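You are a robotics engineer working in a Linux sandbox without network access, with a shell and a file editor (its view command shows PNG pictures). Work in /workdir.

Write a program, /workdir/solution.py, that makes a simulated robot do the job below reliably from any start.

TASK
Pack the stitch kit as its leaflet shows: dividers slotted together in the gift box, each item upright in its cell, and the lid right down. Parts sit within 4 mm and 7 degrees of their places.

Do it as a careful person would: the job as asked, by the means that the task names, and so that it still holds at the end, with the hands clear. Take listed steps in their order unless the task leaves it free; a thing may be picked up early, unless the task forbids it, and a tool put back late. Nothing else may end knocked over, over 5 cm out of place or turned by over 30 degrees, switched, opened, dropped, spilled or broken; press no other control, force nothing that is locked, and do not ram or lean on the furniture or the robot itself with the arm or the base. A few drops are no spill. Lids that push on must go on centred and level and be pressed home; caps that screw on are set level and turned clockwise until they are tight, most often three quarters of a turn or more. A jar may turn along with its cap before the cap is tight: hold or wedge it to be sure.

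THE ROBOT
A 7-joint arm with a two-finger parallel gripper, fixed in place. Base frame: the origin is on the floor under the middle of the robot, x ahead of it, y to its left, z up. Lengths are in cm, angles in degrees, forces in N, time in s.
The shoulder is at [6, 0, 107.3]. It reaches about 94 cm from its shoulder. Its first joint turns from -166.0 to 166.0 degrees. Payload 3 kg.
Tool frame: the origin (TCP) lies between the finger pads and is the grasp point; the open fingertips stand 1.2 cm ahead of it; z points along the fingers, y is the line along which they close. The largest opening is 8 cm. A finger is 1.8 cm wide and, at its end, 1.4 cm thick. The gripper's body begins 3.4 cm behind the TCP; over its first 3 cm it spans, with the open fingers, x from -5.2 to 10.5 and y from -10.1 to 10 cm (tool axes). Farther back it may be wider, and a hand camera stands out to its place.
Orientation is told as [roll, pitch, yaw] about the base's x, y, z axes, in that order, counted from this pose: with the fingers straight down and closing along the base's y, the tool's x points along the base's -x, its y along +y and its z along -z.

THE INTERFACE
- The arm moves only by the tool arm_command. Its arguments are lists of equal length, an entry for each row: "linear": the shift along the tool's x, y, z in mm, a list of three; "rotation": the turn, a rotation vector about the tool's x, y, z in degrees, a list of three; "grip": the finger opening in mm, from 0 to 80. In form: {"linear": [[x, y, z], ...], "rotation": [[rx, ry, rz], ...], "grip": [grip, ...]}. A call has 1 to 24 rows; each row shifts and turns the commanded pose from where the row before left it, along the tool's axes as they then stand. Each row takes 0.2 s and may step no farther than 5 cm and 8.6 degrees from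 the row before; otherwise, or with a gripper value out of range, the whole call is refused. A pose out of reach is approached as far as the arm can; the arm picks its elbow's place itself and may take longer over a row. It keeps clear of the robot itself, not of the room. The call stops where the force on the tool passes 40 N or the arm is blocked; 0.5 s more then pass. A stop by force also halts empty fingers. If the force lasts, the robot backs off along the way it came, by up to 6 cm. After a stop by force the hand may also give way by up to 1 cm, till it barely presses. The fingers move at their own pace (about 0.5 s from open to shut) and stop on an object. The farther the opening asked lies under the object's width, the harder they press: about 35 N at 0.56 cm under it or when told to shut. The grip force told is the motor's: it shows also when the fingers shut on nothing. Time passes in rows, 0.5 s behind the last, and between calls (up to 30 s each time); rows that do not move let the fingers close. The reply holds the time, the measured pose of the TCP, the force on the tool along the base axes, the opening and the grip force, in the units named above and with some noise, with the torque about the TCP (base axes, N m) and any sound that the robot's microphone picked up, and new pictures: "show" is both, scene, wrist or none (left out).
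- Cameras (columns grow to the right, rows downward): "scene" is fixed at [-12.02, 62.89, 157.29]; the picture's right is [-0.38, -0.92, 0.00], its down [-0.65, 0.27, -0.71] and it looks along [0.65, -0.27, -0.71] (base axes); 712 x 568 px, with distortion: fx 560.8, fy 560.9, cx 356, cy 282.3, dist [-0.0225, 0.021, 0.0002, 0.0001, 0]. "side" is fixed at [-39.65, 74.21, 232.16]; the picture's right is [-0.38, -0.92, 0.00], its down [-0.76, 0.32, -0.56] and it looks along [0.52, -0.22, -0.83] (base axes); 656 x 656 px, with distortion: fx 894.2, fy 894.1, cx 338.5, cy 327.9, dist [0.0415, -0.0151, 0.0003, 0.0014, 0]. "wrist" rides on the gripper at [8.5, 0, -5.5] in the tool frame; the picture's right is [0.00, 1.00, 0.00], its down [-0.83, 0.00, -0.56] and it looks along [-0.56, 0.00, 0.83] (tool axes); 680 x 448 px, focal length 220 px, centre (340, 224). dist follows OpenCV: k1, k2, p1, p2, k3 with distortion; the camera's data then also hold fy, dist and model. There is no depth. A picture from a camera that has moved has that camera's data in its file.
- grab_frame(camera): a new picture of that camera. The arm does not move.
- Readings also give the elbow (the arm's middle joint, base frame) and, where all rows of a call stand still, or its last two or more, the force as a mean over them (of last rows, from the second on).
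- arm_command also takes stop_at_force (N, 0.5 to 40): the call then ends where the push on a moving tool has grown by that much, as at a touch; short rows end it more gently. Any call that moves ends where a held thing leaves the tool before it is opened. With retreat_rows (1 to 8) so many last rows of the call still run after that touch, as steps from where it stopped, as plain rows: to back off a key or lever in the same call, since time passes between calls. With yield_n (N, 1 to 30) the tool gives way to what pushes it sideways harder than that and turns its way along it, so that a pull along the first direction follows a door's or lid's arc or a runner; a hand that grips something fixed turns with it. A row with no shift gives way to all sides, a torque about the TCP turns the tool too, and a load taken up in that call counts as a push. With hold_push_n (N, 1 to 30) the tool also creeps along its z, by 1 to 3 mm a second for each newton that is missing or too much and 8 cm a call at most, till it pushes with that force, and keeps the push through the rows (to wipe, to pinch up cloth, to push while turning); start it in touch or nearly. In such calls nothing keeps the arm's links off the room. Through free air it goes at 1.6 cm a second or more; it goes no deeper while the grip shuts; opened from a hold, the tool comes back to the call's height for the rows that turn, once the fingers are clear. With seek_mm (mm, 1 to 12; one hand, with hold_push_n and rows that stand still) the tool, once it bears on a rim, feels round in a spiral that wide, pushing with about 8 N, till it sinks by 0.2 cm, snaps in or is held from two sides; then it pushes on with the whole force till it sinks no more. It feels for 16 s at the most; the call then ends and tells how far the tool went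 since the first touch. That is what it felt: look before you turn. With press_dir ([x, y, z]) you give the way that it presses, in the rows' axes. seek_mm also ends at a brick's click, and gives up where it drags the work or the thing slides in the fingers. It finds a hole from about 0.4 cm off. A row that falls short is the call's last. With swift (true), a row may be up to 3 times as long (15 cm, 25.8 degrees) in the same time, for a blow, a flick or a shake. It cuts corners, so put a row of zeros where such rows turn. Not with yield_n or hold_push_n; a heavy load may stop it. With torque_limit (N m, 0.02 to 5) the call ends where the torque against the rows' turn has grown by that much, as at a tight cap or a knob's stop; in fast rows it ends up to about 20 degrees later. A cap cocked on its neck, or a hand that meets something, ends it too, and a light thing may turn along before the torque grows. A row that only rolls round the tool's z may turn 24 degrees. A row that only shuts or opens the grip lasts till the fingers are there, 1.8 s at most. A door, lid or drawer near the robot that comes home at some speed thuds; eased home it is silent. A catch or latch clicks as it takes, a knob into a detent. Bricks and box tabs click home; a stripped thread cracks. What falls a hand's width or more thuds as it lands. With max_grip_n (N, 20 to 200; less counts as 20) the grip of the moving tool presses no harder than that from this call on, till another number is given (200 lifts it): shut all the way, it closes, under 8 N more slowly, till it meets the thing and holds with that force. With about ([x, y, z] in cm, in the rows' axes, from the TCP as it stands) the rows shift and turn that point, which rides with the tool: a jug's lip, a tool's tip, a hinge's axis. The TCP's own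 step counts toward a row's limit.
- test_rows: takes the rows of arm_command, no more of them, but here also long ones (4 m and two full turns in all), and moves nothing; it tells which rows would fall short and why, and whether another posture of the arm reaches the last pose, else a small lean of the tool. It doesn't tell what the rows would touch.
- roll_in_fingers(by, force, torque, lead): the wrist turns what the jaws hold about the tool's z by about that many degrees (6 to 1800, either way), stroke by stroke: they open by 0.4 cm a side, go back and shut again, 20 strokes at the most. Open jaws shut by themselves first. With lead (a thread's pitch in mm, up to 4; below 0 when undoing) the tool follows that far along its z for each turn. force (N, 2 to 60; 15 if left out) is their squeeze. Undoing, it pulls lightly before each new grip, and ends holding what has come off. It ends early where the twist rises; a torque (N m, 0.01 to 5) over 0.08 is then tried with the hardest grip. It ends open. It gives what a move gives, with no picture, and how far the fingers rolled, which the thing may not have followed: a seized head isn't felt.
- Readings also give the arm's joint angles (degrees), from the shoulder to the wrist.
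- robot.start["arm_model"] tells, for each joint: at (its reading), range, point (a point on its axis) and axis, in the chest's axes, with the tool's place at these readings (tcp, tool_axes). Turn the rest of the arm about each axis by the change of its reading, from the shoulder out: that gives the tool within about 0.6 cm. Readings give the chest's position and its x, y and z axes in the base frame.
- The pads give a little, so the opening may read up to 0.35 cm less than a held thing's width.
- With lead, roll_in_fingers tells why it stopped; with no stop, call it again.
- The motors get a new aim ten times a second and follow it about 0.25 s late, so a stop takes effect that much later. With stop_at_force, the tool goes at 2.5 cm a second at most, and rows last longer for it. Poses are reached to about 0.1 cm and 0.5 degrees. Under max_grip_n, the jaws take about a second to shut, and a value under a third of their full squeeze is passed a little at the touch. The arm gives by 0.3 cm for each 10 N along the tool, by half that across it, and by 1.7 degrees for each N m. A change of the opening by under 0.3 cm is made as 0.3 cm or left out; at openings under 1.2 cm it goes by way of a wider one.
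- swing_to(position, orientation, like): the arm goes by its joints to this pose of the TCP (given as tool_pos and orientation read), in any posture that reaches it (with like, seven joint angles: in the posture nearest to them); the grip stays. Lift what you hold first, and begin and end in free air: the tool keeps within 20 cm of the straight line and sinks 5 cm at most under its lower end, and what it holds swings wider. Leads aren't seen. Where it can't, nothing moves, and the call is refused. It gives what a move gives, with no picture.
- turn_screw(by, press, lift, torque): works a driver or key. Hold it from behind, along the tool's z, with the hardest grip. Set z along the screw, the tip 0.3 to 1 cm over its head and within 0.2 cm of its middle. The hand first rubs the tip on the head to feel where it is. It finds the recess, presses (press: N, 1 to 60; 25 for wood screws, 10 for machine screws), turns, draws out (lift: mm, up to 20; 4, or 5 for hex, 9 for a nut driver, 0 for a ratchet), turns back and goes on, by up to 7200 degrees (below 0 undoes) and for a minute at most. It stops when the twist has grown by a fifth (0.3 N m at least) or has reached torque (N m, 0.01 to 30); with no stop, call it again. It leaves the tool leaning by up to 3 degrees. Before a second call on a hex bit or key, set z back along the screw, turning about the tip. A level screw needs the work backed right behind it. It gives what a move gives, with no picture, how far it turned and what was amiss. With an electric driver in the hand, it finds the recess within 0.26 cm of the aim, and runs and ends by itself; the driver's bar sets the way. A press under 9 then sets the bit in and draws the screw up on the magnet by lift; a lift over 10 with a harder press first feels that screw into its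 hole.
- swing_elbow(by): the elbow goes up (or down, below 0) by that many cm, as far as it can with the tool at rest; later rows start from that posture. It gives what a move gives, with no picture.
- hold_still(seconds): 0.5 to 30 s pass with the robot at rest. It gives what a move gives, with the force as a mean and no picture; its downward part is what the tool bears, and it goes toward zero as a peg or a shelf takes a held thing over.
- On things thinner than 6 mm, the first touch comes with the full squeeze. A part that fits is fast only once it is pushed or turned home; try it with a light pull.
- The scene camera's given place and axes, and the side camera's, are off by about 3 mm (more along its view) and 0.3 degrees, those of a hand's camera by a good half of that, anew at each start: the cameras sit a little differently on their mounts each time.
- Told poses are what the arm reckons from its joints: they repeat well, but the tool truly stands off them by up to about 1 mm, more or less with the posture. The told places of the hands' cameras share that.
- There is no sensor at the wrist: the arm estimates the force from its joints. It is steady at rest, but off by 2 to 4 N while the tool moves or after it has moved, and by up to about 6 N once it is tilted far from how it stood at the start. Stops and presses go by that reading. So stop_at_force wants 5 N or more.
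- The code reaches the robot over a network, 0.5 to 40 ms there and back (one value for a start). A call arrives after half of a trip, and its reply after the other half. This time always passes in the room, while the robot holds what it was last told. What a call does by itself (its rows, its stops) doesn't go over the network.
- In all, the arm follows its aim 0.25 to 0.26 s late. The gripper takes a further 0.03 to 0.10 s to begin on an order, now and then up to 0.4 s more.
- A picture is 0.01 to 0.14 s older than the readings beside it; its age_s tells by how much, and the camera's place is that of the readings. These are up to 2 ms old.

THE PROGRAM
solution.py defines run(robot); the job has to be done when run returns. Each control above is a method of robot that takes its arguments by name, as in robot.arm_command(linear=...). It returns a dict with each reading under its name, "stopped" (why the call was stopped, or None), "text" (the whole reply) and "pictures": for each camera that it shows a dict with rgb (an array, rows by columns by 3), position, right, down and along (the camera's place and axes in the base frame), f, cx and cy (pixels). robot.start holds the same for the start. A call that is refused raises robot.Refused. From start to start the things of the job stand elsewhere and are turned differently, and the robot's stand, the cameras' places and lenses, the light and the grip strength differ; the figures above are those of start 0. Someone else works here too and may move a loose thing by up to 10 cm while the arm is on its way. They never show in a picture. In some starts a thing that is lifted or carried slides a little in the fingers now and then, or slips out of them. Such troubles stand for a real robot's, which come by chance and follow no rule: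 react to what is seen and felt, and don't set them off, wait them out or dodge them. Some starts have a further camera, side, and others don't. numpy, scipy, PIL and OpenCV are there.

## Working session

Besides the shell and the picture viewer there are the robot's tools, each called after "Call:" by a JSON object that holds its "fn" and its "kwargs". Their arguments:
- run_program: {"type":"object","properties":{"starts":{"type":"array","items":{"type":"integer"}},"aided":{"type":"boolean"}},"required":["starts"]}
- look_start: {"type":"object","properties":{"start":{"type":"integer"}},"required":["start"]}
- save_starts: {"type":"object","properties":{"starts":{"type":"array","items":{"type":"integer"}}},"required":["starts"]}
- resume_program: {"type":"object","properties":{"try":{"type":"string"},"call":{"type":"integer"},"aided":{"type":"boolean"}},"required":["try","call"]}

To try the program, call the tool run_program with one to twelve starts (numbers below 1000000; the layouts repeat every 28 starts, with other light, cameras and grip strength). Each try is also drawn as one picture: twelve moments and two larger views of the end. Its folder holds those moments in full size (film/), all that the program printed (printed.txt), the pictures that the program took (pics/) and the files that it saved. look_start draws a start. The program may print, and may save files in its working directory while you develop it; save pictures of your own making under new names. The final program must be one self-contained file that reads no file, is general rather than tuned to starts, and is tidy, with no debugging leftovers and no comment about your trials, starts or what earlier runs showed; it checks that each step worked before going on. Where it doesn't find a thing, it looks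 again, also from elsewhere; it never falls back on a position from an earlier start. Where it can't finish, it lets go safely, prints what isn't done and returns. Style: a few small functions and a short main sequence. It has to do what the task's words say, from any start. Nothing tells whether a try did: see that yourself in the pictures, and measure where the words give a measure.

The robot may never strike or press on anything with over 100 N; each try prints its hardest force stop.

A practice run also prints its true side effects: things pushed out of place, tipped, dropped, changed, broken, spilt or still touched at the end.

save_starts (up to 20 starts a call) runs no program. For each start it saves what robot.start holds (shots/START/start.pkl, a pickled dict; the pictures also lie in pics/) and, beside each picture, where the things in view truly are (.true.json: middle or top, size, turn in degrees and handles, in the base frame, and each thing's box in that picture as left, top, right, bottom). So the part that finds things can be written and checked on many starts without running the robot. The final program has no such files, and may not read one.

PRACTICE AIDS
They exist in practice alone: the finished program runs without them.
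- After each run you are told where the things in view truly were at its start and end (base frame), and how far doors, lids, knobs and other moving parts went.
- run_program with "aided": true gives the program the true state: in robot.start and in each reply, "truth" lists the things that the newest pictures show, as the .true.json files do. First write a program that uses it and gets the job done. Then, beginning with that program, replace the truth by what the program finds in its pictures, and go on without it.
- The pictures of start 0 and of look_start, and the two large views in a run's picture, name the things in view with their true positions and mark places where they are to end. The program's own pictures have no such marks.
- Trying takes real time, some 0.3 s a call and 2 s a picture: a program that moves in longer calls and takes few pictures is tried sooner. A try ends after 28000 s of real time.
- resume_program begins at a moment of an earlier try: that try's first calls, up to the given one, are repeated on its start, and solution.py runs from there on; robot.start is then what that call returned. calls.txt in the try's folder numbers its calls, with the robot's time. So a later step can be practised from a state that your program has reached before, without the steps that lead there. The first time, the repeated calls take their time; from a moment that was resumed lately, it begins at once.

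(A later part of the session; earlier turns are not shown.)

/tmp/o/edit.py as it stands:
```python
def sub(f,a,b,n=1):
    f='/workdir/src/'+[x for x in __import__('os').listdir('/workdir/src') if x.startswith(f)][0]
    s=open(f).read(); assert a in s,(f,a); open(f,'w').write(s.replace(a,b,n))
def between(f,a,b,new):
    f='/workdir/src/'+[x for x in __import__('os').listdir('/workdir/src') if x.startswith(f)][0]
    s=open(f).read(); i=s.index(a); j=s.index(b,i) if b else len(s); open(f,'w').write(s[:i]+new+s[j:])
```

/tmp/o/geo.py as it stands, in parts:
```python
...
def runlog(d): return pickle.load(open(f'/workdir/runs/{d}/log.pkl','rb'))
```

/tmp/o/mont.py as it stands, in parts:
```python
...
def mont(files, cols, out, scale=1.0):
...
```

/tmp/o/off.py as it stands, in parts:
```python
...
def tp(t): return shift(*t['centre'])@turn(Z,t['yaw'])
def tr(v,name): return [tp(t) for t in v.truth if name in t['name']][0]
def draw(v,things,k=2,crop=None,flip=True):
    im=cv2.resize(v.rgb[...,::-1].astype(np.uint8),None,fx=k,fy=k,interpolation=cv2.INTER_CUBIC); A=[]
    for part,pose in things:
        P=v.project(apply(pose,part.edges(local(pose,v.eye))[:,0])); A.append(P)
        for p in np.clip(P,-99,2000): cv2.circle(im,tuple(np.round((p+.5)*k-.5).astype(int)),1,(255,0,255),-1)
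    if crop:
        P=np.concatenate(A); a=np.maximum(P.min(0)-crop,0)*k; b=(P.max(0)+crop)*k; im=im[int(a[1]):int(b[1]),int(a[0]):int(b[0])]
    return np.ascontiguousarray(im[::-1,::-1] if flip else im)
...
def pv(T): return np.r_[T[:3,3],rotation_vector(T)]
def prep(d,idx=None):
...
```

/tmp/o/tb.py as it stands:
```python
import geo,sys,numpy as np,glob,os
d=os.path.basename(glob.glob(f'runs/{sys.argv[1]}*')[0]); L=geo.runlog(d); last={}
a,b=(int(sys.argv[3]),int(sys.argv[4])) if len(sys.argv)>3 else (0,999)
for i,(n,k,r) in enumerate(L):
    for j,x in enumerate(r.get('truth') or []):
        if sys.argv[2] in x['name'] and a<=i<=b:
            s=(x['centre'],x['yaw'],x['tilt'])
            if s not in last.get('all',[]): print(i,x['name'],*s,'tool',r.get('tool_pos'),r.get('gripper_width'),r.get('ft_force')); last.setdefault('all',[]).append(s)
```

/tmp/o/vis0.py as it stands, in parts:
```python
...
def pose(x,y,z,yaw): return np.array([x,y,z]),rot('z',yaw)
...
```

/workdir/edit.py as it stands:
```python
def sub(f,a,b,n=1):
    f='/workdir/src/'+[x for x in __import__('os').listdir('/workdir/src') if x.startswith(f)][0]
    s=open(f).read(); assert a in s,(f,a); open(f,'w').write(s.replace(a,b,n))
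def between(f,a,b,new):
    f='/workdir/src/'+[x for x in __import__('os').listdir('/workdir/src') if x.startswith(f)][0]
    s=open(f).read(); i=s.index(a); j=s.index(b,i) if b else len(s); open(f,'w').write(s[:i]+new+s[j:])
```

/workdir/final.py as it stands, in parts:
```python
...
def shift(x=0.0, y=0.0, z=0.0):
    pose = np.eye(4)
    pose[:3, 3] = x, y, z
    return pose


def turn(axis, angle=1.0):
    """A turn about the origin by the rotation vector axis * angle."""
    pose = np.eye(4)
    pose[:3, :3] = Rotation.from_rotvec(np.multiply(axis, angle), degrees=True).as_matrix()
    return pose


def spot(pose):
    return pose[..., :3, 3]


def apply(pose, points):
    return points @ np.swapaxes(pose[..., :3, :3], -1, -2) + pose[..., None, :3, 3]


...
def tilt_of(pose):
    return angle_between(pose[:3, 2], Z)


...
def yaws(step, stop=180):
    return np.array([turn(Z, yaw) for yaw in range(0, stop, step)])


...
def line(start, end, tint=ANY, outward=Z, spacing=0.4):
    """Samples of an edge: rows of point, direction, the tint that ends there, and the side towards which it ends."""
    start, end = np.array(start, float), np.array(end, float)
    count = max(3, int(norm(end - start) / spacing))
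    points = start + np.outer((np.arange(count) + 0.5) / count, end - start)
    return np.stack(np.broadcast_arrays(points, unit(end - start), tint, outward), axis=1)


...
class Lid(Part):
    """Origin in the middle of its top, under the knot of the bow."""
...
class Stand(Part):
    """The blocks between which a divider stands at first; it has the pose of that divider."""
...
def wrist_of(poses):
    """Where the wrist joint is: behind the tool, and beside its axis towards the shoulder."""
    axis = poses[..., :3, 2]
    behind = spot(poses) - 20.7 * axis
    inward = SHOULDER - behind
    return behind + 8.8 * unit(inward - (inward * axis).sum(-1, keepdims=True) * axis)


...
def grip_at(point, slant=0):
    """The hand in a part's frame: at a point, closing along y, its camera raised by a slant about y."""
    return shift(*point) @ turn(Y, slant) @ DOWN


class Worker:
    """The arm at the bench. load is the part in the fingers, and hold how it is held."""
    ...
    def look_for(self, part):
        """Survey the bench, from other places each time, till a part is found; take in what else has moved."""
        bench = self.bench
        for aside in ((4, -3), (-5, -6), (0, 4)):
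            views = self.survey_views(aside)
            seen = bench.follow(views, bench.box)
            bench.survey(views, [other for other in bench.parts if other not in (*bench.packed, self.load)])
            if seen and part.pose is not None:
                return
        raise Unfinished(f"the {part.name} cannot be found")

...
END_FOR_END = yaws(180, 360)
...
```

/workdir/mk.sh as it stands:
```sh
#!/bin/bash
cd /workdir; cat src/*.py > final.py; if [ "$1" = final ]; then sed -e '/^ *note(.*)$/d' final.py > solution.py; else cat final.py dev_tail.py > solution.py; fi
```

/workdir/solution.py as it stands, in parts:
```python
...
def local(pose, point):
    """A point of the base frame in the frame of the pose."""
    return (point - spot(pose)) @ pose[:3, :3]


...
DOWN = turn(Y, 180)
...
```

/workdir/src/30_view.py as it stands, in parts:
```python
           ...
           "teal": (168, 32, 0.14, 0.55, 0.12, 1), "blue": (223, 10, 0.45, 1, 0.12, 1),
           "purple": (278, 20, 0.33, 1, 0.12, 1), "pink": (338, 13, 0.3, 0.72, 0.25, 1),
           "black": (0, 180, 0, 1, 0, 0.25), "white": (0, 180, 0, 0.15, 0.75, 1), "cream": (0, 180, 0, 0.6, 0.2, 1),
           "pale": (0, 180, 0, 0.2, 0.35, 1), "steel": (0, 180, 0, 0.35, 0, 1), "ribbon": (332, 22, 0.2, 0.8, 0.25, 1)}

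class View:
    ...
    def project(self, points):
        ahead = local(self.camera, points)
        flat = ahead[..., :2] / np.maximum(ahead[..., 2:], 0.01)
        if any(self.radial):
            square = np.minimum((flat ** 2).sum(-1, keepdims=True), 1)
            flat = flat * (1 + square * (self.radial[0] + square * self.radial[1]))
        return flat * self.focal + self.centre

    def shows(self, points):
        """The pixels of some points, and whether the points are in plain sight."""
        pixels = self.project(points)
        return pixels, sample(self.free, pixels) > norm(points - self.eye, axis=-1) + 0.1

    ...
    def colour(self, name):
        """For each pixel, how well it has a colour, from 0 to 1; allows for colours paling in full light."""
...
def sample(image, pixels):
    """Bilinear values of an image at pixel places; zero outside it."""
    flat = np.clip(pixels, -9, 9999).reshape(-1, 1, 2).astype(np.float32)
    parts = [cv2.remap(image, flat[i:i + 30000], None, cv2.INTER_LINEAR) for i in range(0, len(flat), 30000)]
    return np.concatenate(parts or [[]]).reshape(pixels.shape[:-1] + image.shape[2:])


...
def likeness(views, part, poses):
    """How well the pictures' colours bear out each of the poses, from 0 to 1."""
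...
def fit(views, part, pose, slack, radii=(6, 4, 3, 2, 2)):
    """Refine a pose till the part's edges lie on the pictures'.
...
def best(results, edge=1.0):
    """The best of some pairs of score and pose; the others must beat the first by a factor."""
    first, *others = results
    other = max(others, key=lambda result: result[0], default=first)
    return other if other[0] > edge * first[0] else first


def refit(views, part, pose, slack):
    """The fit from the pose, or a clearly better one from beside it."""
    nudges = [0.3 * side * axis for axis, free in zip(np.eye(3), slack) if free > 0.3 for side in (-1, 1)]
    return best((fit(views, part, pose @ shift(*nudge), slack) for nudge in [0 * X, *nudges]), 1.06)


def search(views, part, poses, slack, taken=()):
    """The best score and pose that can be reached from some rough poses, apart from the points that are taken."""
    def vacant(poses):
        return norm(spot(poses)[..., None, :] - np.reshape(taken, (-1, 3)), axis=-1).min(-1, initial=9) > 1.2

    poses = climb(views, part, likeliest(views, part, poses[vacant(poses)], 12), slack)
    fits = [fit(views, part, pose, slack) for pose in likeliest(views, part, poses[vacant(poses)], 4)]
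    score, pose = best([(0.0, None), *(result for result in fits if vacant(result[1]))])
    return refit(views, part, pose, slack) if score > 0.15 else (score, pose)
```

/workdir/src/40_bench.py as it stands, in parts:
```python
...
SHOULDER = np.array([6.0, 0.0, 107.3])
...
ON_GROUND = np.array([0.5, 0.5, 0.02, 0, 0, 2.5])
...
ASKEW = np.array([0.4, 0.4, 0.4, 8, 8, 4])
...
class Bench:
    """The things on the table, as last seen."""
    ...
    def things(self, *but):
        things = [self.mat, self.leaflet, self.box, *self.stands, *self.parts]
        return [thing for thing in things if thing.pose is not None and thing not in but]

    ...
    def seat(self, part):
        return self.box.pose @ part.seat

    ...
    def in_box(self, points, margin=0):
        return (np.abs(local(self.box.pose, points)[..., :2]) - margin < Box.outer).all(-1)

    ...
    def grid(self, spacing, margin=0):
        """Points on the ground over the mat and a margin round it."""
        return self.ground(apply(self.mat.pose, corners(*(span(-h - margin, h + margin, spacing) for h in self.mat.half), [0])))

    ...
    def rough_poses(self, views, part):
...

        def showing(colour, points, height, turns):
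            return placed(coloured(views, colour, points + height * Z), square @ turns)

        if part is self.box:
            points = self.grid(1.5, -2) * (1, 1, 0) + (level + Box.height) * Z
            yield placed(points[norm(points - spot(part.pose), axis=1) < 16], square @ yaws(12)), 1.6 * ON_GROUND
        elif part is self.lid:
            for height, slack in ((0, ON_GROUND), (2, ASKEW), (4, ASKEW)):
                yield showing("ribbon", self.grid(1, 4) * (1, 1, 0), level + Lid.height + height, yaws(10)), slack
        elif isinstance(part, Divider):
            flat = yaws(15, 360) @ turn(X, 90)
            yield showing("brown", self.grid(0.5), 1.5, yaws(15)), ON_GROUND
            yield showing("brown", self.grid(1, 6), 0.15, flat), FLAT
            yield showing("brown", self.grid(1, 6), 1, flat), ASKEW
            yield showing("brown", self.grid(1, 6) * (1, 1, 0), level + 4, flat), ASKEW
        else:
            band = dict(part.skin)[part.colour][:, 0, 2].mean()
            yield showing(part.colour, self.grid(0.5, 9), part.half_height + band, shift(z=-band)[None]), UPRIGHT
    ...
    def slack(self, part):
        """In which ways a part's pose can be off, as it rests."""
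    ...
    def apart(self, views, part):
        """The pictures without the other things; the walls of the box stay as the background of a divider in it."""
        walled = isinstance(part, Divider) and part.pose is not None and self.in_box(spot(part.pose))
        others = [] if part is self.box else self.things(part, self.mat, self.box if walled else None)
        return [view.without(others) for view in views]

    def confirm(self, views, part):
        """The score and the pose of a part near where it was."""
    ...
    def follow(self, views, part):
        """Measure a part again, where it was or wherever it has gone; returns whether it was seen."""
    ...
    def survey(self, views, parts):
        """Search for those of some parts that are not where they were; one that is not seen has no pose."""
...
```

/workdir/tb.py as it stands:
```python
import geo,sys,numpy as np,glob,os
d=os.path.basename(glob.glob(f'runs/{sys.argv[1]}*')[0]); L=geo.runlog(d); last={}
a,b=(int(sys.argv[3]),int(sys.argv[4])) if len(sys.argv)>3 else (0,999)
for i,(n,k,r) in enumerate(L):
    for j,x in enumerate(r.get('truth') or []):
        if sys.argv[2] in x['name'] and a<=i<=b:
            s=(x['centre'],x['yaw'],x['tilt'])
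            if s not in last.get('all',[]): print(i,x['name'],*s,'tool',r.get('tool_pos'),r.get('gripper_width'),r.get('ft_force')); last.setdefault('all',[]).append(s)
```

View /workdir/v/a.png

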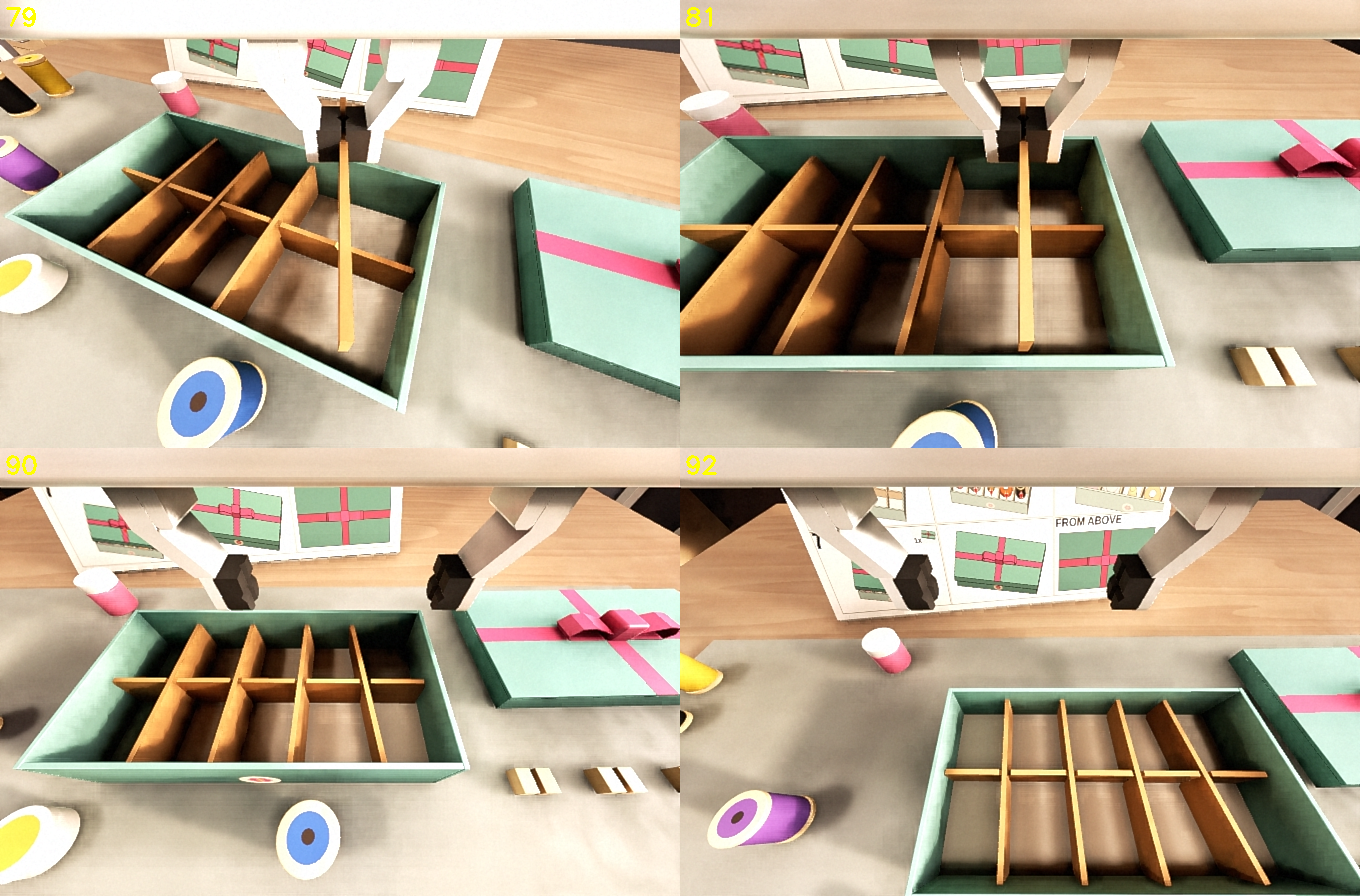

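```bash
cd /workdir && export OMP_NUM_THREADS=1 OPENBLAS_NUM_THREADS=1 && python tb.py 021_start17 box 80 92; cat > t29.py <<'E'
from off import *
V,T,views,b=prep('021_start17')
S.note=lambda *a:print(*[np.round(x,2) if not isinstance(x,str) else x for x in a]); S.pv=pv
b.box.pose=tr(V[81],'gift box')@shift(z=2.3); b.follow([V[81]],b.box)
for d in b.dividers: d.pose=b.seat(d)
b.packed=b.dividers[:4]; part=b.dividers[4]
W=[]
for i in (89,90):
    W.append(V[i]); b.follow(W,b.box); print('true',pv(inv(b.box.pose)@tr(V[i],'gift box')))
    for w in (W,W[-1:]):
        A=b.apart(w,part); s,p=refit(A,part,b.seat(part),(0.2, 0.2, 0.1, 1, 0.5, 1)); print(i,s,likeness(A,part,p[None]),pv(inv(b.seat(part))@p))
s,p=refit(V[89:90] if 0 else [V[89]],b.box,b.box.pose,ON_GROUND); print(s)
mont([draw(w,[(part,b.seat(part)),(b.box,b.box.pose)],2,30) for w in W],2,'v/a.png')
E
python t29.py
```

```text
80 teal gift box [63.5, 28.1, 77.2] -45.0 0 tool [69.07, 25.89, 82.01] 0.22 [-0.8, 2.2, 2.8]
87 teal gift box [64.1, 27.6, 77.2] -46.0 0 tool [70.0, 25.28, 78.27] 1.22 [-1.2, 0.9, 0.4]
follow gift box 0.61 [ 0.03 -0.02 -0.03 -0.   -0.   -0.36]
   then 0.61 [ 0.03 -0.02 -0.03 -0.   -0.   -0.36]
follow gift box 0.52 [-0.03  0.17 -0.   -0.    0.   -0.27]
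   then 0.52 [-0.03  0.17 -0.   -0.    0.   -0.27]
true [ 0.78 -0.07 -2.27  0.    0.   -0.37]
89 0.2329440828130871 [0.62] [ 0.02 -0.05  0.   -0.04 -0.01  0.4 ]
89 0.2329440828130871 [0.62] [ 0.02 -0.05  0.   -0.04 -0.01  0.4 ]
follow gift box 0.83 [ 0.79 -0.02  0.04 -0.    0.   -0.01]
   then 0.83 [ 0.79 -0.02  0.04 -0.    0.   -0.01]
true [-0.01 -0.05 -2.31  0.   -0.   -0.36]
90 0.2463106458084967 [0.79] [ 0.16  0.03 -0.   -0.07  0.06  3.49]
90 0.24258502431932558 [0.81] [0.28 0.01 0.03 0.25 0.08 3.48]
0.7637451392629429
```

View /workdir/v/a.png

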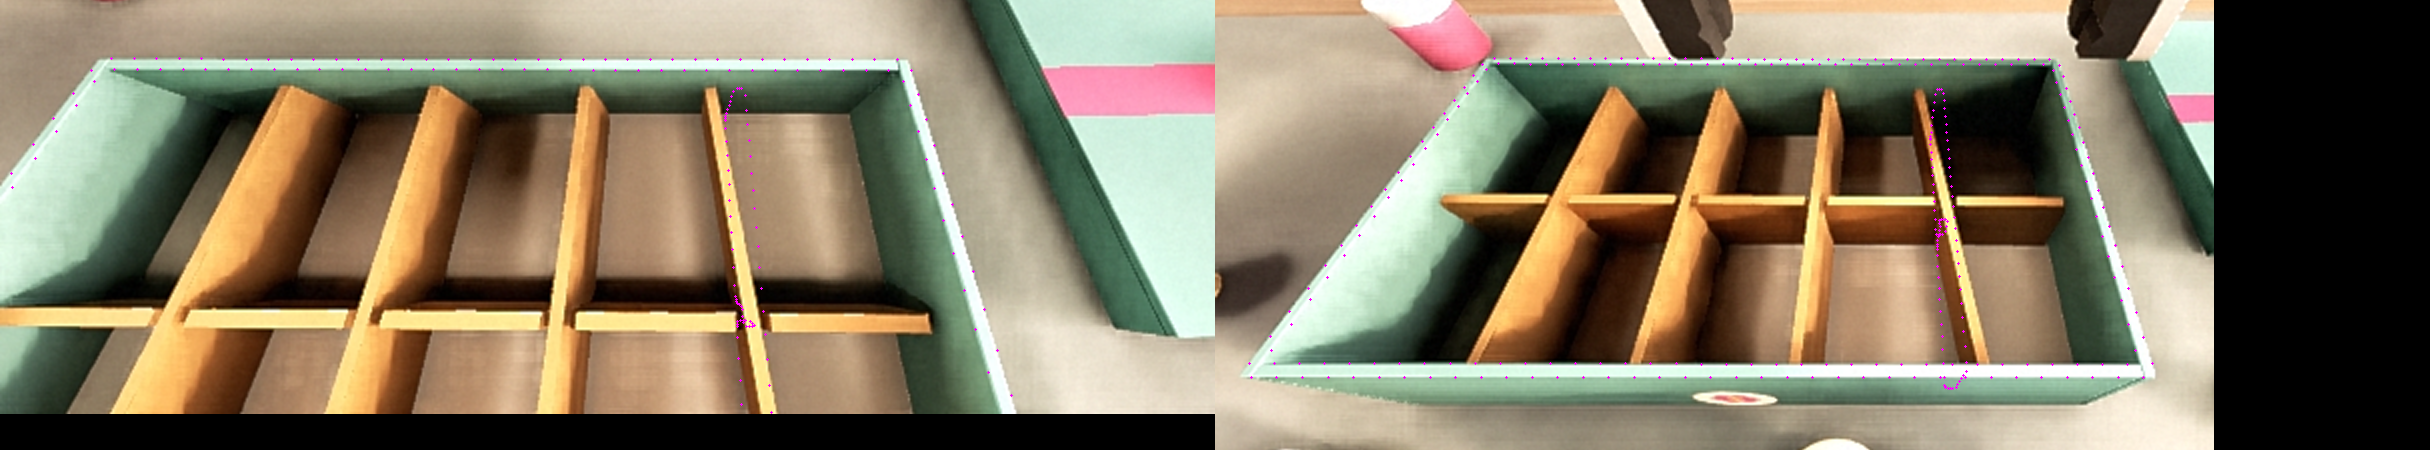

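```bash
cd /workdir && export OMP_NUM_THREADS=1 OPENBLAS_NUM_THREADS=1 && python - <<'E'
from edit import *
between('30','def refit(','def search(','''def refit(views, part, pose, slack):
    """The fit from the pose, or a clearly better one from beside it."""
    nudges = [shift(*way * axis) for axis, free in zip(np.eye(3), slack) if free > 0.3 for way in (-0.8, -0.3, 0.3, 0.8)]
    nudges += [turn(Z, yaw) for yaw in (-5, 5) if slack[5] > 2]
    return best((fit(views, part, pose @ nudge, slack) for nudge in [np.eye(4), *nudges]), 1.06)


''')
sub('70','''(0.2, 0.2, 0.1, 1, 0.5, 1))
    return error is not None and norm(spot(error)) < 0.35 and tilt_of(error) < 5''','''(0.2, 0.2, 0.1, 1, 0.5, 2.5))
    return error is not None and norm(spot(error)) < 0.35 and tilt_of(error) < 5 and abs(error[1, 0]) < 0.07''')
sub('40','''            for height, slack in ((0, ON_GROUND), (2, ASKEW), (4, ASKEW)):
                yield showing("ribbon", self.grid(1, 4) * (1, 1, 0), level + Lid.height + height, yaws(10)), slack
''','''            for height, tilt in ((0, 0), (4, 0), (2.5, 25), (2, 10)):
                turns = yaws(10, 360 if tilt else 180) @ turn(X, tilt)
                yield (showing("ribbon", self.grid(1, 4) * (1, 1, 0), level + Lid.height + height, turns),
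                       ASKEW if height else ON_GROUND)
''')
sub('40','''        """The pictures without the other things; the walls of the box stay as the background of a divider in it."""
        walled = isinstance(part, Divider) and part.pose is not None and self.in_box(spot(part.pose))
        others = [] if part is self.box else self.things(part, self.mat, self.box if walled else None)
''','''        """The pictures without the other things; the walls of the box stay as the background of a divider in it."""
        walled = isinstance(part, Divider) and part.pose is not None and self.in_box(spot(part.pose))
        others = self.things(part, self.mat, self.box if walled else None)
        if part is self.box:
            others = [other for other in others if other is self.lid]
''')
sub('60','''            seen = bench.follow(views, bench.box)
            bench.survey(views, [other for other in bench.parts if other not in (*bench.packed, self.load)])
            if seen and part.pose is not None:
''','''            seen = bench.follow(views, bench.box)
            bench.survey(views, [other for other in bench.parts if other not in (*bench.packed, self.load)])
            if part.pose is not None and (seen or part is not bench.box):
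''')
E
./mk.sh; python t29.py; cat > t30.py <<'E'
from off import *
import time
V,T,views,b=prep('021_start13')
S.note=lambda *a:print(*[np.round(x,2) if not isinstance(x,str) else x for x in a]); S.pv=pv
b.box.pose=tr(V[243],'gift box')@shift(z=2.3)
for d in b.dividers+b.items: d.pose=b.seat(d)
b.packed=b.dividers+b.items; out=[]
for r in (range(250,256),range(256,262),range(262,268)):
    W=[V[i] for i in r]; b.lid.pose=None; t=time.time(); b.survey(W,[b.lid]); print(time.time()-t); b.follow(W,b.box)
    if b.lid.pose is not None: print(likeness(b.apart(W,b.lid),b.lid,b.lid.pose[None])); out.append(draw(W[3],[(b.lid,b.lid.pose)],1))
out.append(cv2.cvtColor(np.uint8(255*W[3].colour('teal'))[::-1,::-1].copy(),cv2.COLOR_GRAY2BGR))
mont(out,2,'v/a.png')
E
python t30.py
```

```text
follow gift box 0.61 [ 0.03 -0.02 -0.03 -0.   -0.   -0.36]
   then 0.61 [ 0.03 -0.02 -0.03 -0.   -0.   -0.36]
follow gift box 0.75 [ 0.77  0.16  0.02  0.    0.   -0.27]
   then 0.75 [ 0.77  0.16  0.02  0.    0.   -0.27]
true [-0.01 -0.06 -2.29  0.   -0.   -0.37]
89 0.12469262008283011 [0.52] [ 0.11 -0.01  0.    0.09  0.01  0.2 ]
89 0.12469262008283011 [0.52] [ 0.11 -0.01  0.    0.09  0.01  0.2 ]
follow gift box 0.84 [-0.   -0.01  0.02 -0.    0.   -0.01]
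   then 0.84 [-0.   -0.01  0.02 -0.    0.   -0.01]
true [-0.01 -0.05 -2.31  0.   -0.   -0.36]
90 0.24883893967927065 [0.79] [ 0.17  0.03 -0.01 -0.14  0.07  3.49]
90 0.26359664271409144 [0.81] [ 0.27 -0.03  0.03  0.51  0.11  3.85]
0.7637439688355505
6.173523187637329
follow gift box 0.28 [ 0.    0.13  0.03  0.   -0.    0.16]
   then 0.28 [ 0.    0.13  0.03  0.   -0.    0.16]
found lid 0.36 [ 0.03 -6.8  -0.22] 26.0
8.598732471466064
follow gift box 0.72 [-0.02  0.02  0.    0.    0.    0.18]
   then 0.72 [-0.02  0.02  0.    0.    0.    0.18]
[0.53]
found lid 0.48 [ 0.06 -6.87 -0.21] 26.15
9.564907789230347
follow gift box 0.77 [ 0.03 -0.05  0.01  0.   -0.   -0.1 ]
   then 0.77 [ 0.03 -0.05  0.01  0.   -0.   -0.1 ]
[0.69]
```

View /workdir/v/a.png

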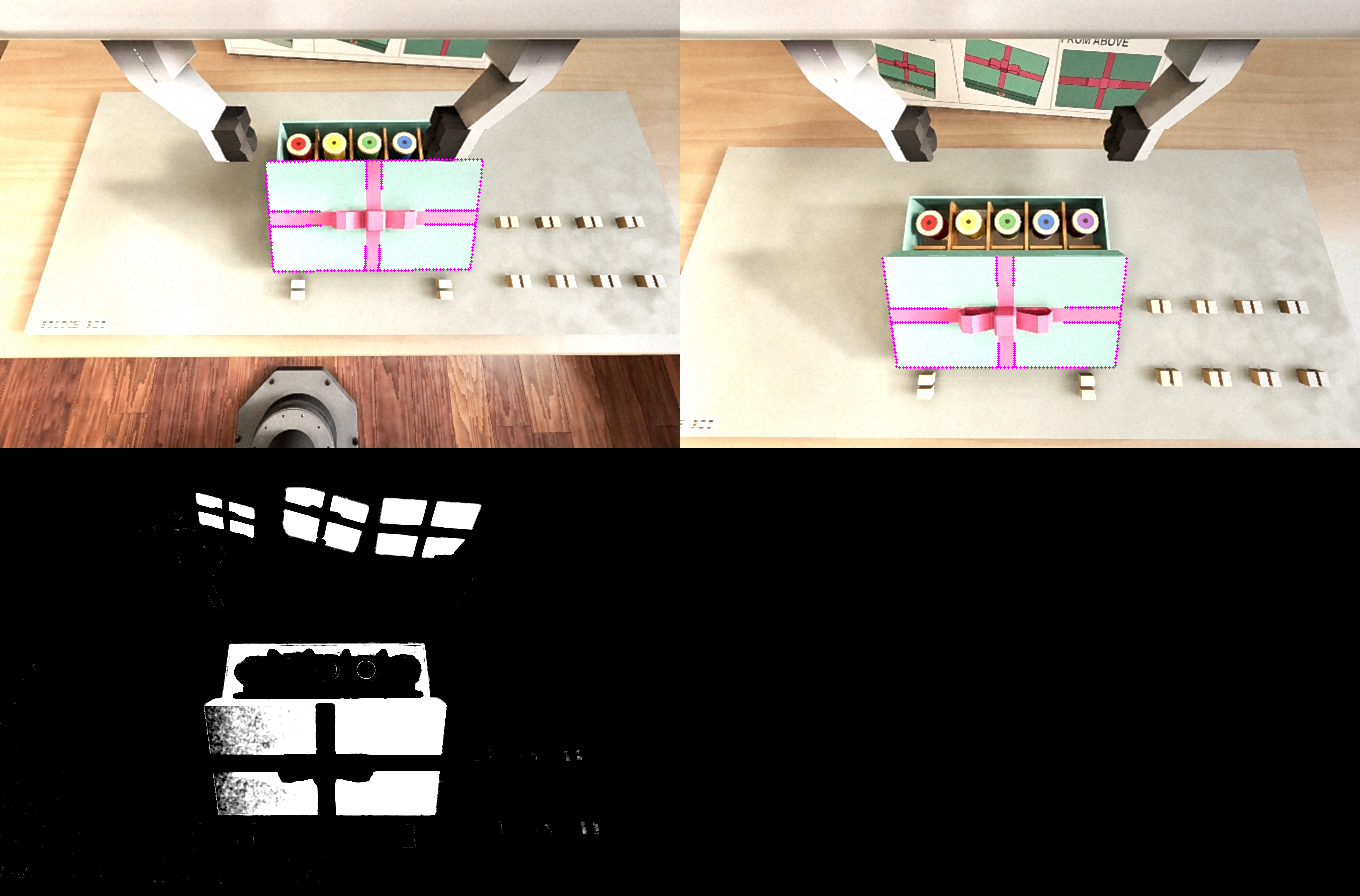

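```bash
cd /workdir && export OMP_NUM_THREADS=1 OPENBLAS_NUM_THREADS=1 && cat > t31.py <<'E'
from off import *
V,T,views,b=prep('021_start13')
b.box.pose=tr(V[243],'gift box')@shift(z=2.3)
p=b.box.pose@shift(0.05,-6.85,-.21)@turn(X,26)
for r in (range(250,256),range(256,262)):
    W=[V[i] for i in r]; s,q=fit(W,b.lid,p,ASKEW); print(s,likeness(W,b.lid,q[None]))
    for w in W:
        o=[]
        for col,sk in b.lid.skin:
            px,seen=w.shows(apply(q,sk[:,0]))
            if seen.any(): o.append(f"{col} {sample(w.colour(col),px)[seen].mean():.2f} rgb {np.median(sample(w.rgb,px)[seen],0)} hsv {np.array([np.median(sample(x,px)[seen]) for x in w.hsv])}")
        print(*o[:2])
E
python t31.py; grep "] box" runs/021_start13/notes.txt
```

```text
0.3112622558835339 [0.42]
teal 0.97 rgb [201.95 225.38 213.67] hsv [196.96   0.18   0.96] ribbon 1.00 rgb [246.2  166.79 189.61] hsv [322.7    0.3    0.97]
teal 0.96 rgb [186.12 209.73 199.29] hsv [197.34   0.19   0.9 ] ribbon 0.50 rgb [224.64 193.8  203.04] hsv [273.95   0.19   0.95]
teal 0.67 rgb [242.31 254.18 253.41] hsv [180.     0.05   1.  ] ribbon 0.16 rgb [254.59 200.04 228.93] hsv [299.1    0.19   1.  ]
teal 0.69 rgb [240.98 254.45 253.78] hsv [180.     0.06   1.  ] ribbon 0.10 rgb [254.73 186.79 226.45] hsv [299.5    0.25   1.  ]
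teal 0.95 rgb [226.38 254.58 245.75] hsv [180.     0.11   1.  ] ribbon 0.81 rgb [254.73 160.3  204.19] hsv [314.11   0.36   1.  ]
teal 1.00 rgb [164.78 208.87 191.6 ] hsv [183.92   0.25   0.86] ribbon 1.00 rgb [243.06 109.44 148.5 ] hsv [333.24   0.54   0.95]
0.4216727798488736 [0.53]
teal 1.00 rgb [185.56 209.65 197.12] hsv [196.85   0.18   0.89] ribbon 0.00 rgb [225.02 207.   214.34] hsv [262.98   0.13   0.96]
teal 0.94 rgb [179.48 201.61 190.61] hsv [197.21   0.18   0.86] ribbon 0.47 rgb [220.62 177.14 190.33] hsv [305.53   0.18   0.87]
teal 1.00 rgb [207.47 235.01 222.45] hsv [195.99   0.18   1.  ] ribbon 0.33 rgb [252.34 210.38 230.04] hsv [292.75   0.15   1.  ]
teal 0.87 rgb [230.29 254.03 248.66] hsv [180.    0.1   1. ] ribbon 0.17 rgb [254.62 192.75 224.28] hsv [299.65   0.22   1.  ]
teal 1.00 rgb [208.96 243.09 228.31] hsv [185.63   0.18   1.  ] ribbon 0.83 rgb [254.73 165.28 194.09] hsv [320.82   0.33   1.  ]
teal 0.58 rgb [239.42 254.16 252.88] hsv [180.     0.06   1.  ] ribbon 0.26 rgb [253.83 178.54 224.89] hsv [298.88   0.28   1.  ]
[9] box [ 63.37  35.14  79.54   0.    -0.   -44.93] mat [-0.01 -1.94 -4.6   0.    0.   -0.27] [40. 17.] leaflet [-0.48 22.41 -5.5   0.    0.   -5.01] [1.   1.05 1.2 ]
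```

```bash
cd /workdir && export OMP_NUM_THREADS=1 OPENBLAS_NUM_THREADS=1 && python - <<'E'
from edit import *
sub('30','"pink": (338, 13,','"pink": (330, 21,')
sub('30','"ribbon": (332, 22,','"ribbon": (324, 30,')
E
./mk.sh; cat > t32.py <<'E'
"""hop places on all layouts"""
from off import *
import json
for s in range(28):
    T={}
    for cam in ('scene','side','wrist'):
        try: t=json.load(open(f'shots/{s}/pics/000_{cam}.true.json'))
        except Exception: continue
        t=t if isinstance(t,list) else t['things']
        for x in t: T[x['name'],tuple(x['centre'])]=x
    T=list(T.values())
    w=Worker.__new__(Worker); b=w.bench=Bench(); w.load=None; w.blocked=[]
    b.box.pose=tp([x for x in T if 'box' in x['name']][0])@shift(z=2.3); b.mat.pose=b.box.pose@shift(0,-1.6,-4.6)
    b.lid.pose=b.box.pose@shift(26.9,6.8,-4.6+1.9)
    for d,x in zip(b.dividers[1:],[x for x in T if 'short' in x['name']]): d.pose=tp(x); b.stands.append(Stand(d)); d.pose=None
    o=[]
    for dx,dy in ((0,0),(-2,-2.5),(-3.5,-4.3)):
        p=b.lid.pose@shift(dx,dy)
        o.append([[round(float(norm(wrist_of(p@e@grip_at((0,0,1.4+sl/70),sl))-SHOULDER)),1) for sl in (0,8,16,24)] for e in END_FOR_END][1 if s<0 else 0] if 0 else np.min([[norm(wrist_of(p@e@grip_at((0,0,1.4+sl/70),sl))-SHOULDER) for sl in (0,8,16)] for e in END_FOR_END],0).round(1))
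    if o[0][0]>70: print(s,spot(b.lid.pose).round(1),*o)
E
python t32.py; grep -h "found lid" runs/02*/notes.txt
```

```text
0 [87.1 27.9 76.8] [77.4 76.3 75.3] [74.3 73.2 72.3] [72.1 71.  70.1]
2 [83.6 24.3 76.8] [73.  71.8 70.8] [69.9 68.7 67.7] [67.6 66.5 65.5]
4 [87.1 13.7 76.8] [74.  72.4 71.1] [70.8 69.3 68. ] [68.5 67.  65.7]
5 [80.  27.9 76.8] [70.8 69.8 68.9] [67.7 66.7 65.9] [65.5 64.5 63.7]
6 [80.  34.9 76.8] [73.5 72.7 72. ] [70.5 69.7 69. ] [68.3 67.6 66.9]
7 [87.1 27.9 76.8] [77.4 76.3 75.3] [74.3 73.2 72.3] [72.1 71.  70.1]
10 [83.6 24.3 76.8] [73.  71.8 70.8] [69.9 68.7 67.7] [67.6 66.5 65.5]
11 [87.1 20.8 76.8] [75.4 74.1 73. ] [72.3 71.  69.8] [70.  68.7 67.6]
12 [90.6 24.3 76.8] [79.7 78.4 77.3] [76.6 75.3 74.2] [74.3 73.  72. ]
13 [87.1 20.8 76.8] [75.4 74.1 73. ] [72.3 71.  69.8] [70.  68.7 67.6]
14 [87.1 20.8 76.8] [75.4 74.1 73. ] [72.3 71.  69.8] [70.  68.7 67.6]
17 [87.1 13.7 76.8] [74.  72.4 71.1] [70.8 69.3 68. ] [68.5 67.  65.7]
22 [80.  27.9 76.8] [70.8 69.8 68.9] [67.7 66.7 65.9] [65.5 64.5 63.7]
23 [83.6 24.3 76.8] [73.  71.8 70.8] [69.9 68.7 67.7] [67.6 66.5 65.5]
26 [87.1 20.8 76.8] [75.4 74.1 73. ] [72.3 71.  69.8] [70.  68.7 67.6]
[9] found lid 0.90 [26.46  6.98 -2.65] 0.00
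[9] found lid 0.89 [26.45  7.   -2.65] 0.00
[9] found lid 0.68 [26.63  6.45 -2.7 ] 0.00
[9] found lid 0.89 [26.46  6.99 -2.64] 0.00
[9] found lid 0.59 [27.55  4.61 -2.76] 0.00
[225] found lid 0.74 [30.01  6.67 -2.74] 0.00
[9] found lid 0.77 [26.48  7.02 -2.67] 0.00
[9] found lid 0.68 [26.61  6.45 -2.68] 0.00
[261] found lid 0.28 [ 0.04 -6.76 -0.26] 26.01
[9] found lid 0.85 [28.87  6.01 -2.7 ] 0.00
[260] found lid 0.80 [25.3   4.68 -2.67] 0.00
[9] found lid 0.89 [26.49  7.01 -2.68] 0.00
[9] found lid 0.89 [26.43  6.98 -2.61] 0.00
[9] found lid 0.90 [26.46  7.   -2.66] 0.00
[9] found lid 0.91 [26.53  7.01 -2.71] 0.00
[9] found lid 0.89 [26.48  7.02 -2.67] 0.00
```

```bash
cd /workdir && export OMP_NUM_THREADS=1 OPENBLAS_NUM_THREADS=1 && cat > t33.py <<'E'
import geo,sys,glob,os
from solution import *
np.set_printoptions(precision=2,suppress=True,linewidth=160)
def tool(r):
    p=shift(*r['tool_pos']); p[:3,:3]=Rotation.from_euler("xyz",r["orientation"],degrees=True).as_matrix()@DOWN[:3,:3]; return p
for d in sorted(sum([[os.path.basename(x) for x in glob.glob(f'runs/{a}*')] for a in sys.argv[1:]],[])):
    try: L=geo.runlog(d)
    except: continue
    prev=None; n=0; out=[]
    for i,(nm,k,r) in enumerate(L):
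        if 'tool_pos' not in r or not r.get('truth'): continue
        held=i>12 and r['finger_force']>5 and .1<r['gripper_width']<7
        if 'left the tool' in str(r['stopped']): out.append(f"   [{i}] LOSS {prev and prev[0]} after {r['t']-t0:.1f}s held; {r['stopped'][8:20]} of {len(k['grip'])}")
        if not held: prev=None; t0=r['t']; continue
        c=[(x['name'],local(tool(r),np.array(x['centre'])),x['tilt']) for x in r['truth'] if 'box' not in x['name']]
        c=[x for x in c if norm(x[1])<3.4 and abs(x[1][1])<.4]
        if not c: prev=None; continue
        c=min(c,key=lambda x:norm(x[1]))
        if prev and prev[0]==c[0] and (norm(c[1]-prev[1])>.2): out.append(f"   [{i}] {c[0]} slid {c[1]-prev[1]} tilt {prev[2]}->{c[2]} after {r['t']-t0:.1f}s")
        n+=prev is None; prev=c
    print(d,n,'holds'); print(*out,sep='\n') if out else 0
E
python t33.py 008 009 01 02
```

```text
008_start1 13 holds
008_start16 14 holds
   [85] red thread spool slid [ 0.15 -0.   -0.51] tilt 1->10 after 6.5s
   [86] red thread spool slid [ 0.37  0.04 -0.36] tilt 10->34 after 7.6s
   [168] pink bead pot slid [ 0.1   0.12 -0.39] tilt 0->5 after 6.2s
008_start19 15 holds
008_start5 12 holds
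009_start2 13 holds
009_start3 16 holds
   [156] LOSS orange tape measure after 4.7s held; in row 8: th of 14
   [189] brass thimble slid [-0.21  0.14  0.33] tilt 2->3 after 7.5s
010_start4 5 holds
   [75] short divider slid [-0.02 -0.04  0.22] tilt 0->3 after 2.4s
   [76] LOSS short divider after 3.9s held; in row 5: th of 11
010_start5 0 holds
010_start7 17 holds
   [140] purple thread spool slid [0.04 0.12 0.18] tilt 1->0 after 6.6s
   [213] orange tape measure slid [ 0.16 -0.07 -0.1 ] tilt 27->3 after 7.6s
010_start8 6 holds
011_start2 16 holds
   [80] purple thread spool slid [-0.06 -0.05  0.19] tilt 1->0 after 7.0s
   [166] brass thimble slid [-0.11  0.03  0.25] tilt 0->1 after 6.1s
011_start3 16 holds
011_start4 9 holds
011_start5 16 holds
012_start0 15 holds
012_start1 15 holds
012_start12 15 holds
012_start4 10 holds
   [28] short divider slid [-0.02 -0.    0.27] tilt 1->5 after 2.4s
   [29] short divider slid [-0.14 -0.02  0.27] tilt 5->9 after 5.4s
   [33] short divider slid [ 0.27 -0.02 -0.65] tilt 8->4 after 12.8s
012_start6 16 holds
012_start8 13 holds
013_start4 1 holds
014_start12 0 holds
015_start12 0 holdsTraceback (most recent call last):
  File "/workdir/t33.py", line 13, in <module>
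    if 'left the tool' in str(r['stopped']): out.append(f"   [{i}] LOSS {prev and prev[0]} after {r['t']-t0:.1f}s held; {r['stopped'][8:20]} of {len(k['grip'])}")
                                                                                                                                                     ~^^^^^^^^
KeyError: 'grip'
```

```bash
cd /workdir && export OMP_NUM_THREADS=1 OPENBLAS_NUM_THREADS=1 && python t33.py 02
```

```text
020_start10 17 holds
   [15] long divider slid [ 0.   -0.08  0.26] tilt 0->0 after 4.4s
   [94] LOSS purple thread spool after 4.5s held; in row 7: th of 14
020_start11 17 holds
   [80] short divider slid [-0.07 -0.01  0.22] tilt 0->3 after 9.5s
   [193] LOSS black thread spool after 5.7s held; in row 12: t of 20
020_start13 11 holds
   [46] short divider slid [0.01 0.03 0.22] tilt 0->3 after 5.5s
   [78] short divider slid [-0.12 -0.02  0.36] tilt 0->4 after 4.9s
020_start14 16 holds
020_start15 15 holds
020_start9 16 holds
021_start13 15 holds
   [206] LOSS None after 4.5s held; in row 6: th of 13
   [218] LOSS None after 3.9s held; in row 4: th of 10
   [249] LOSS None after 1.4s held; in row 5: th of 8
021_start17 17 holds
   [29] short divider slid [-0.03  0.08  0.21] tilt 1->2 after 5.4s
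   [62] short divider slid [0.02 0.04 0.31] tilt 0->4 after 5.3s
   [207] LOSS pink bead pot after 2.5s held; in row 3: th of 3
   [253] LOSS None after 1.5s held; in row 5: th of 24
021_start21 15 holds
021_start22 15 holds
   [15] long divider slid [0.02 0.05 0.3 ] tilt 0->0 after 4.7s
   [30] short divider slid [-0.08  0.04  0.19] tilt 0->2 after 5.5s
   [150] silver pin tin slid [-0.1  -0.06  0.22] tilt 0->1 after 6.3s
021_start23 15 holds
021_start24 15 holds
021_start25 16 holds
```

```bash
cd /workdir && export OMP_NUM_THREADS=1 OPENBLAS_NUM_THREADS=1 && cat x_flat.py; cat > t34.py <<'E'
"""rectified table corner at the mat's left end"""
from off import *
import glob,os,sys
ims=[]
for d in sorted(sum([[os.path.basename(x) for x in glob.glob(f'runs/{a}*')] for a in sys.argv[1:]],[])):
    V,T,views,b=prep(d); v=views[1]
    xs=np.arange(-62,-28,.1); ys=np.arange(-12,-26,-.1); G=np.stack(np.meshgrid(xs,ys),-1); P=np.dstack([G,np.full(G.shape[:2],-.9)])
    im=np.ascontiguousarray(sample(v.rgb,v.project(apply(b.mat.pose,P.reshape(-1,3)).reshape(P.shape)))[...,::-1].astype(np.uint8))
    for y in range(-18,-24,-1): cv2.line(im,(0,(-12-y)*10),(8,(-12-y)*10),(0,255,0),1)
    cv2.putText(im,d[4:],(5,15),0,.5,(255,0,0),1); ims.append(im)
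mont(ims,4,'v/a.png')
E
python t34.py 020 021 012 011_start2 011_start3 011_start5
```

```text
def run(robot):
    worker = Worker(robot); bench = worker.bench; arm = worker.arm
    look_round(worker)
    done = []
    def place(worker, d):
        if d not in done and d in bench.dividers[:2]:
            done.append(d); worker.take(d, divider_plan)
            at = bench.seat(d) if d is bench.dividers[0] else bench.box.pose @ shift(-16, 0, -3) @ turn(Z, 60)
            seats = at @ END_FOR_END @ shift(z=3.5) @ turn(X, 14) @ worker.hold.grip
            arm.move(*worker.route(seats[in_reach(seats)][0]), rest=2); arm.set_grip(2.5); worker.holding()
            arm.move(shift(z=3) @ arm.aim)
        else: place_divider(worker, d)
    try: pack(worker, bench.dividers[:3], place, divider_seated); print("dividers ok")
    except Unfinished as t: print(t)
```

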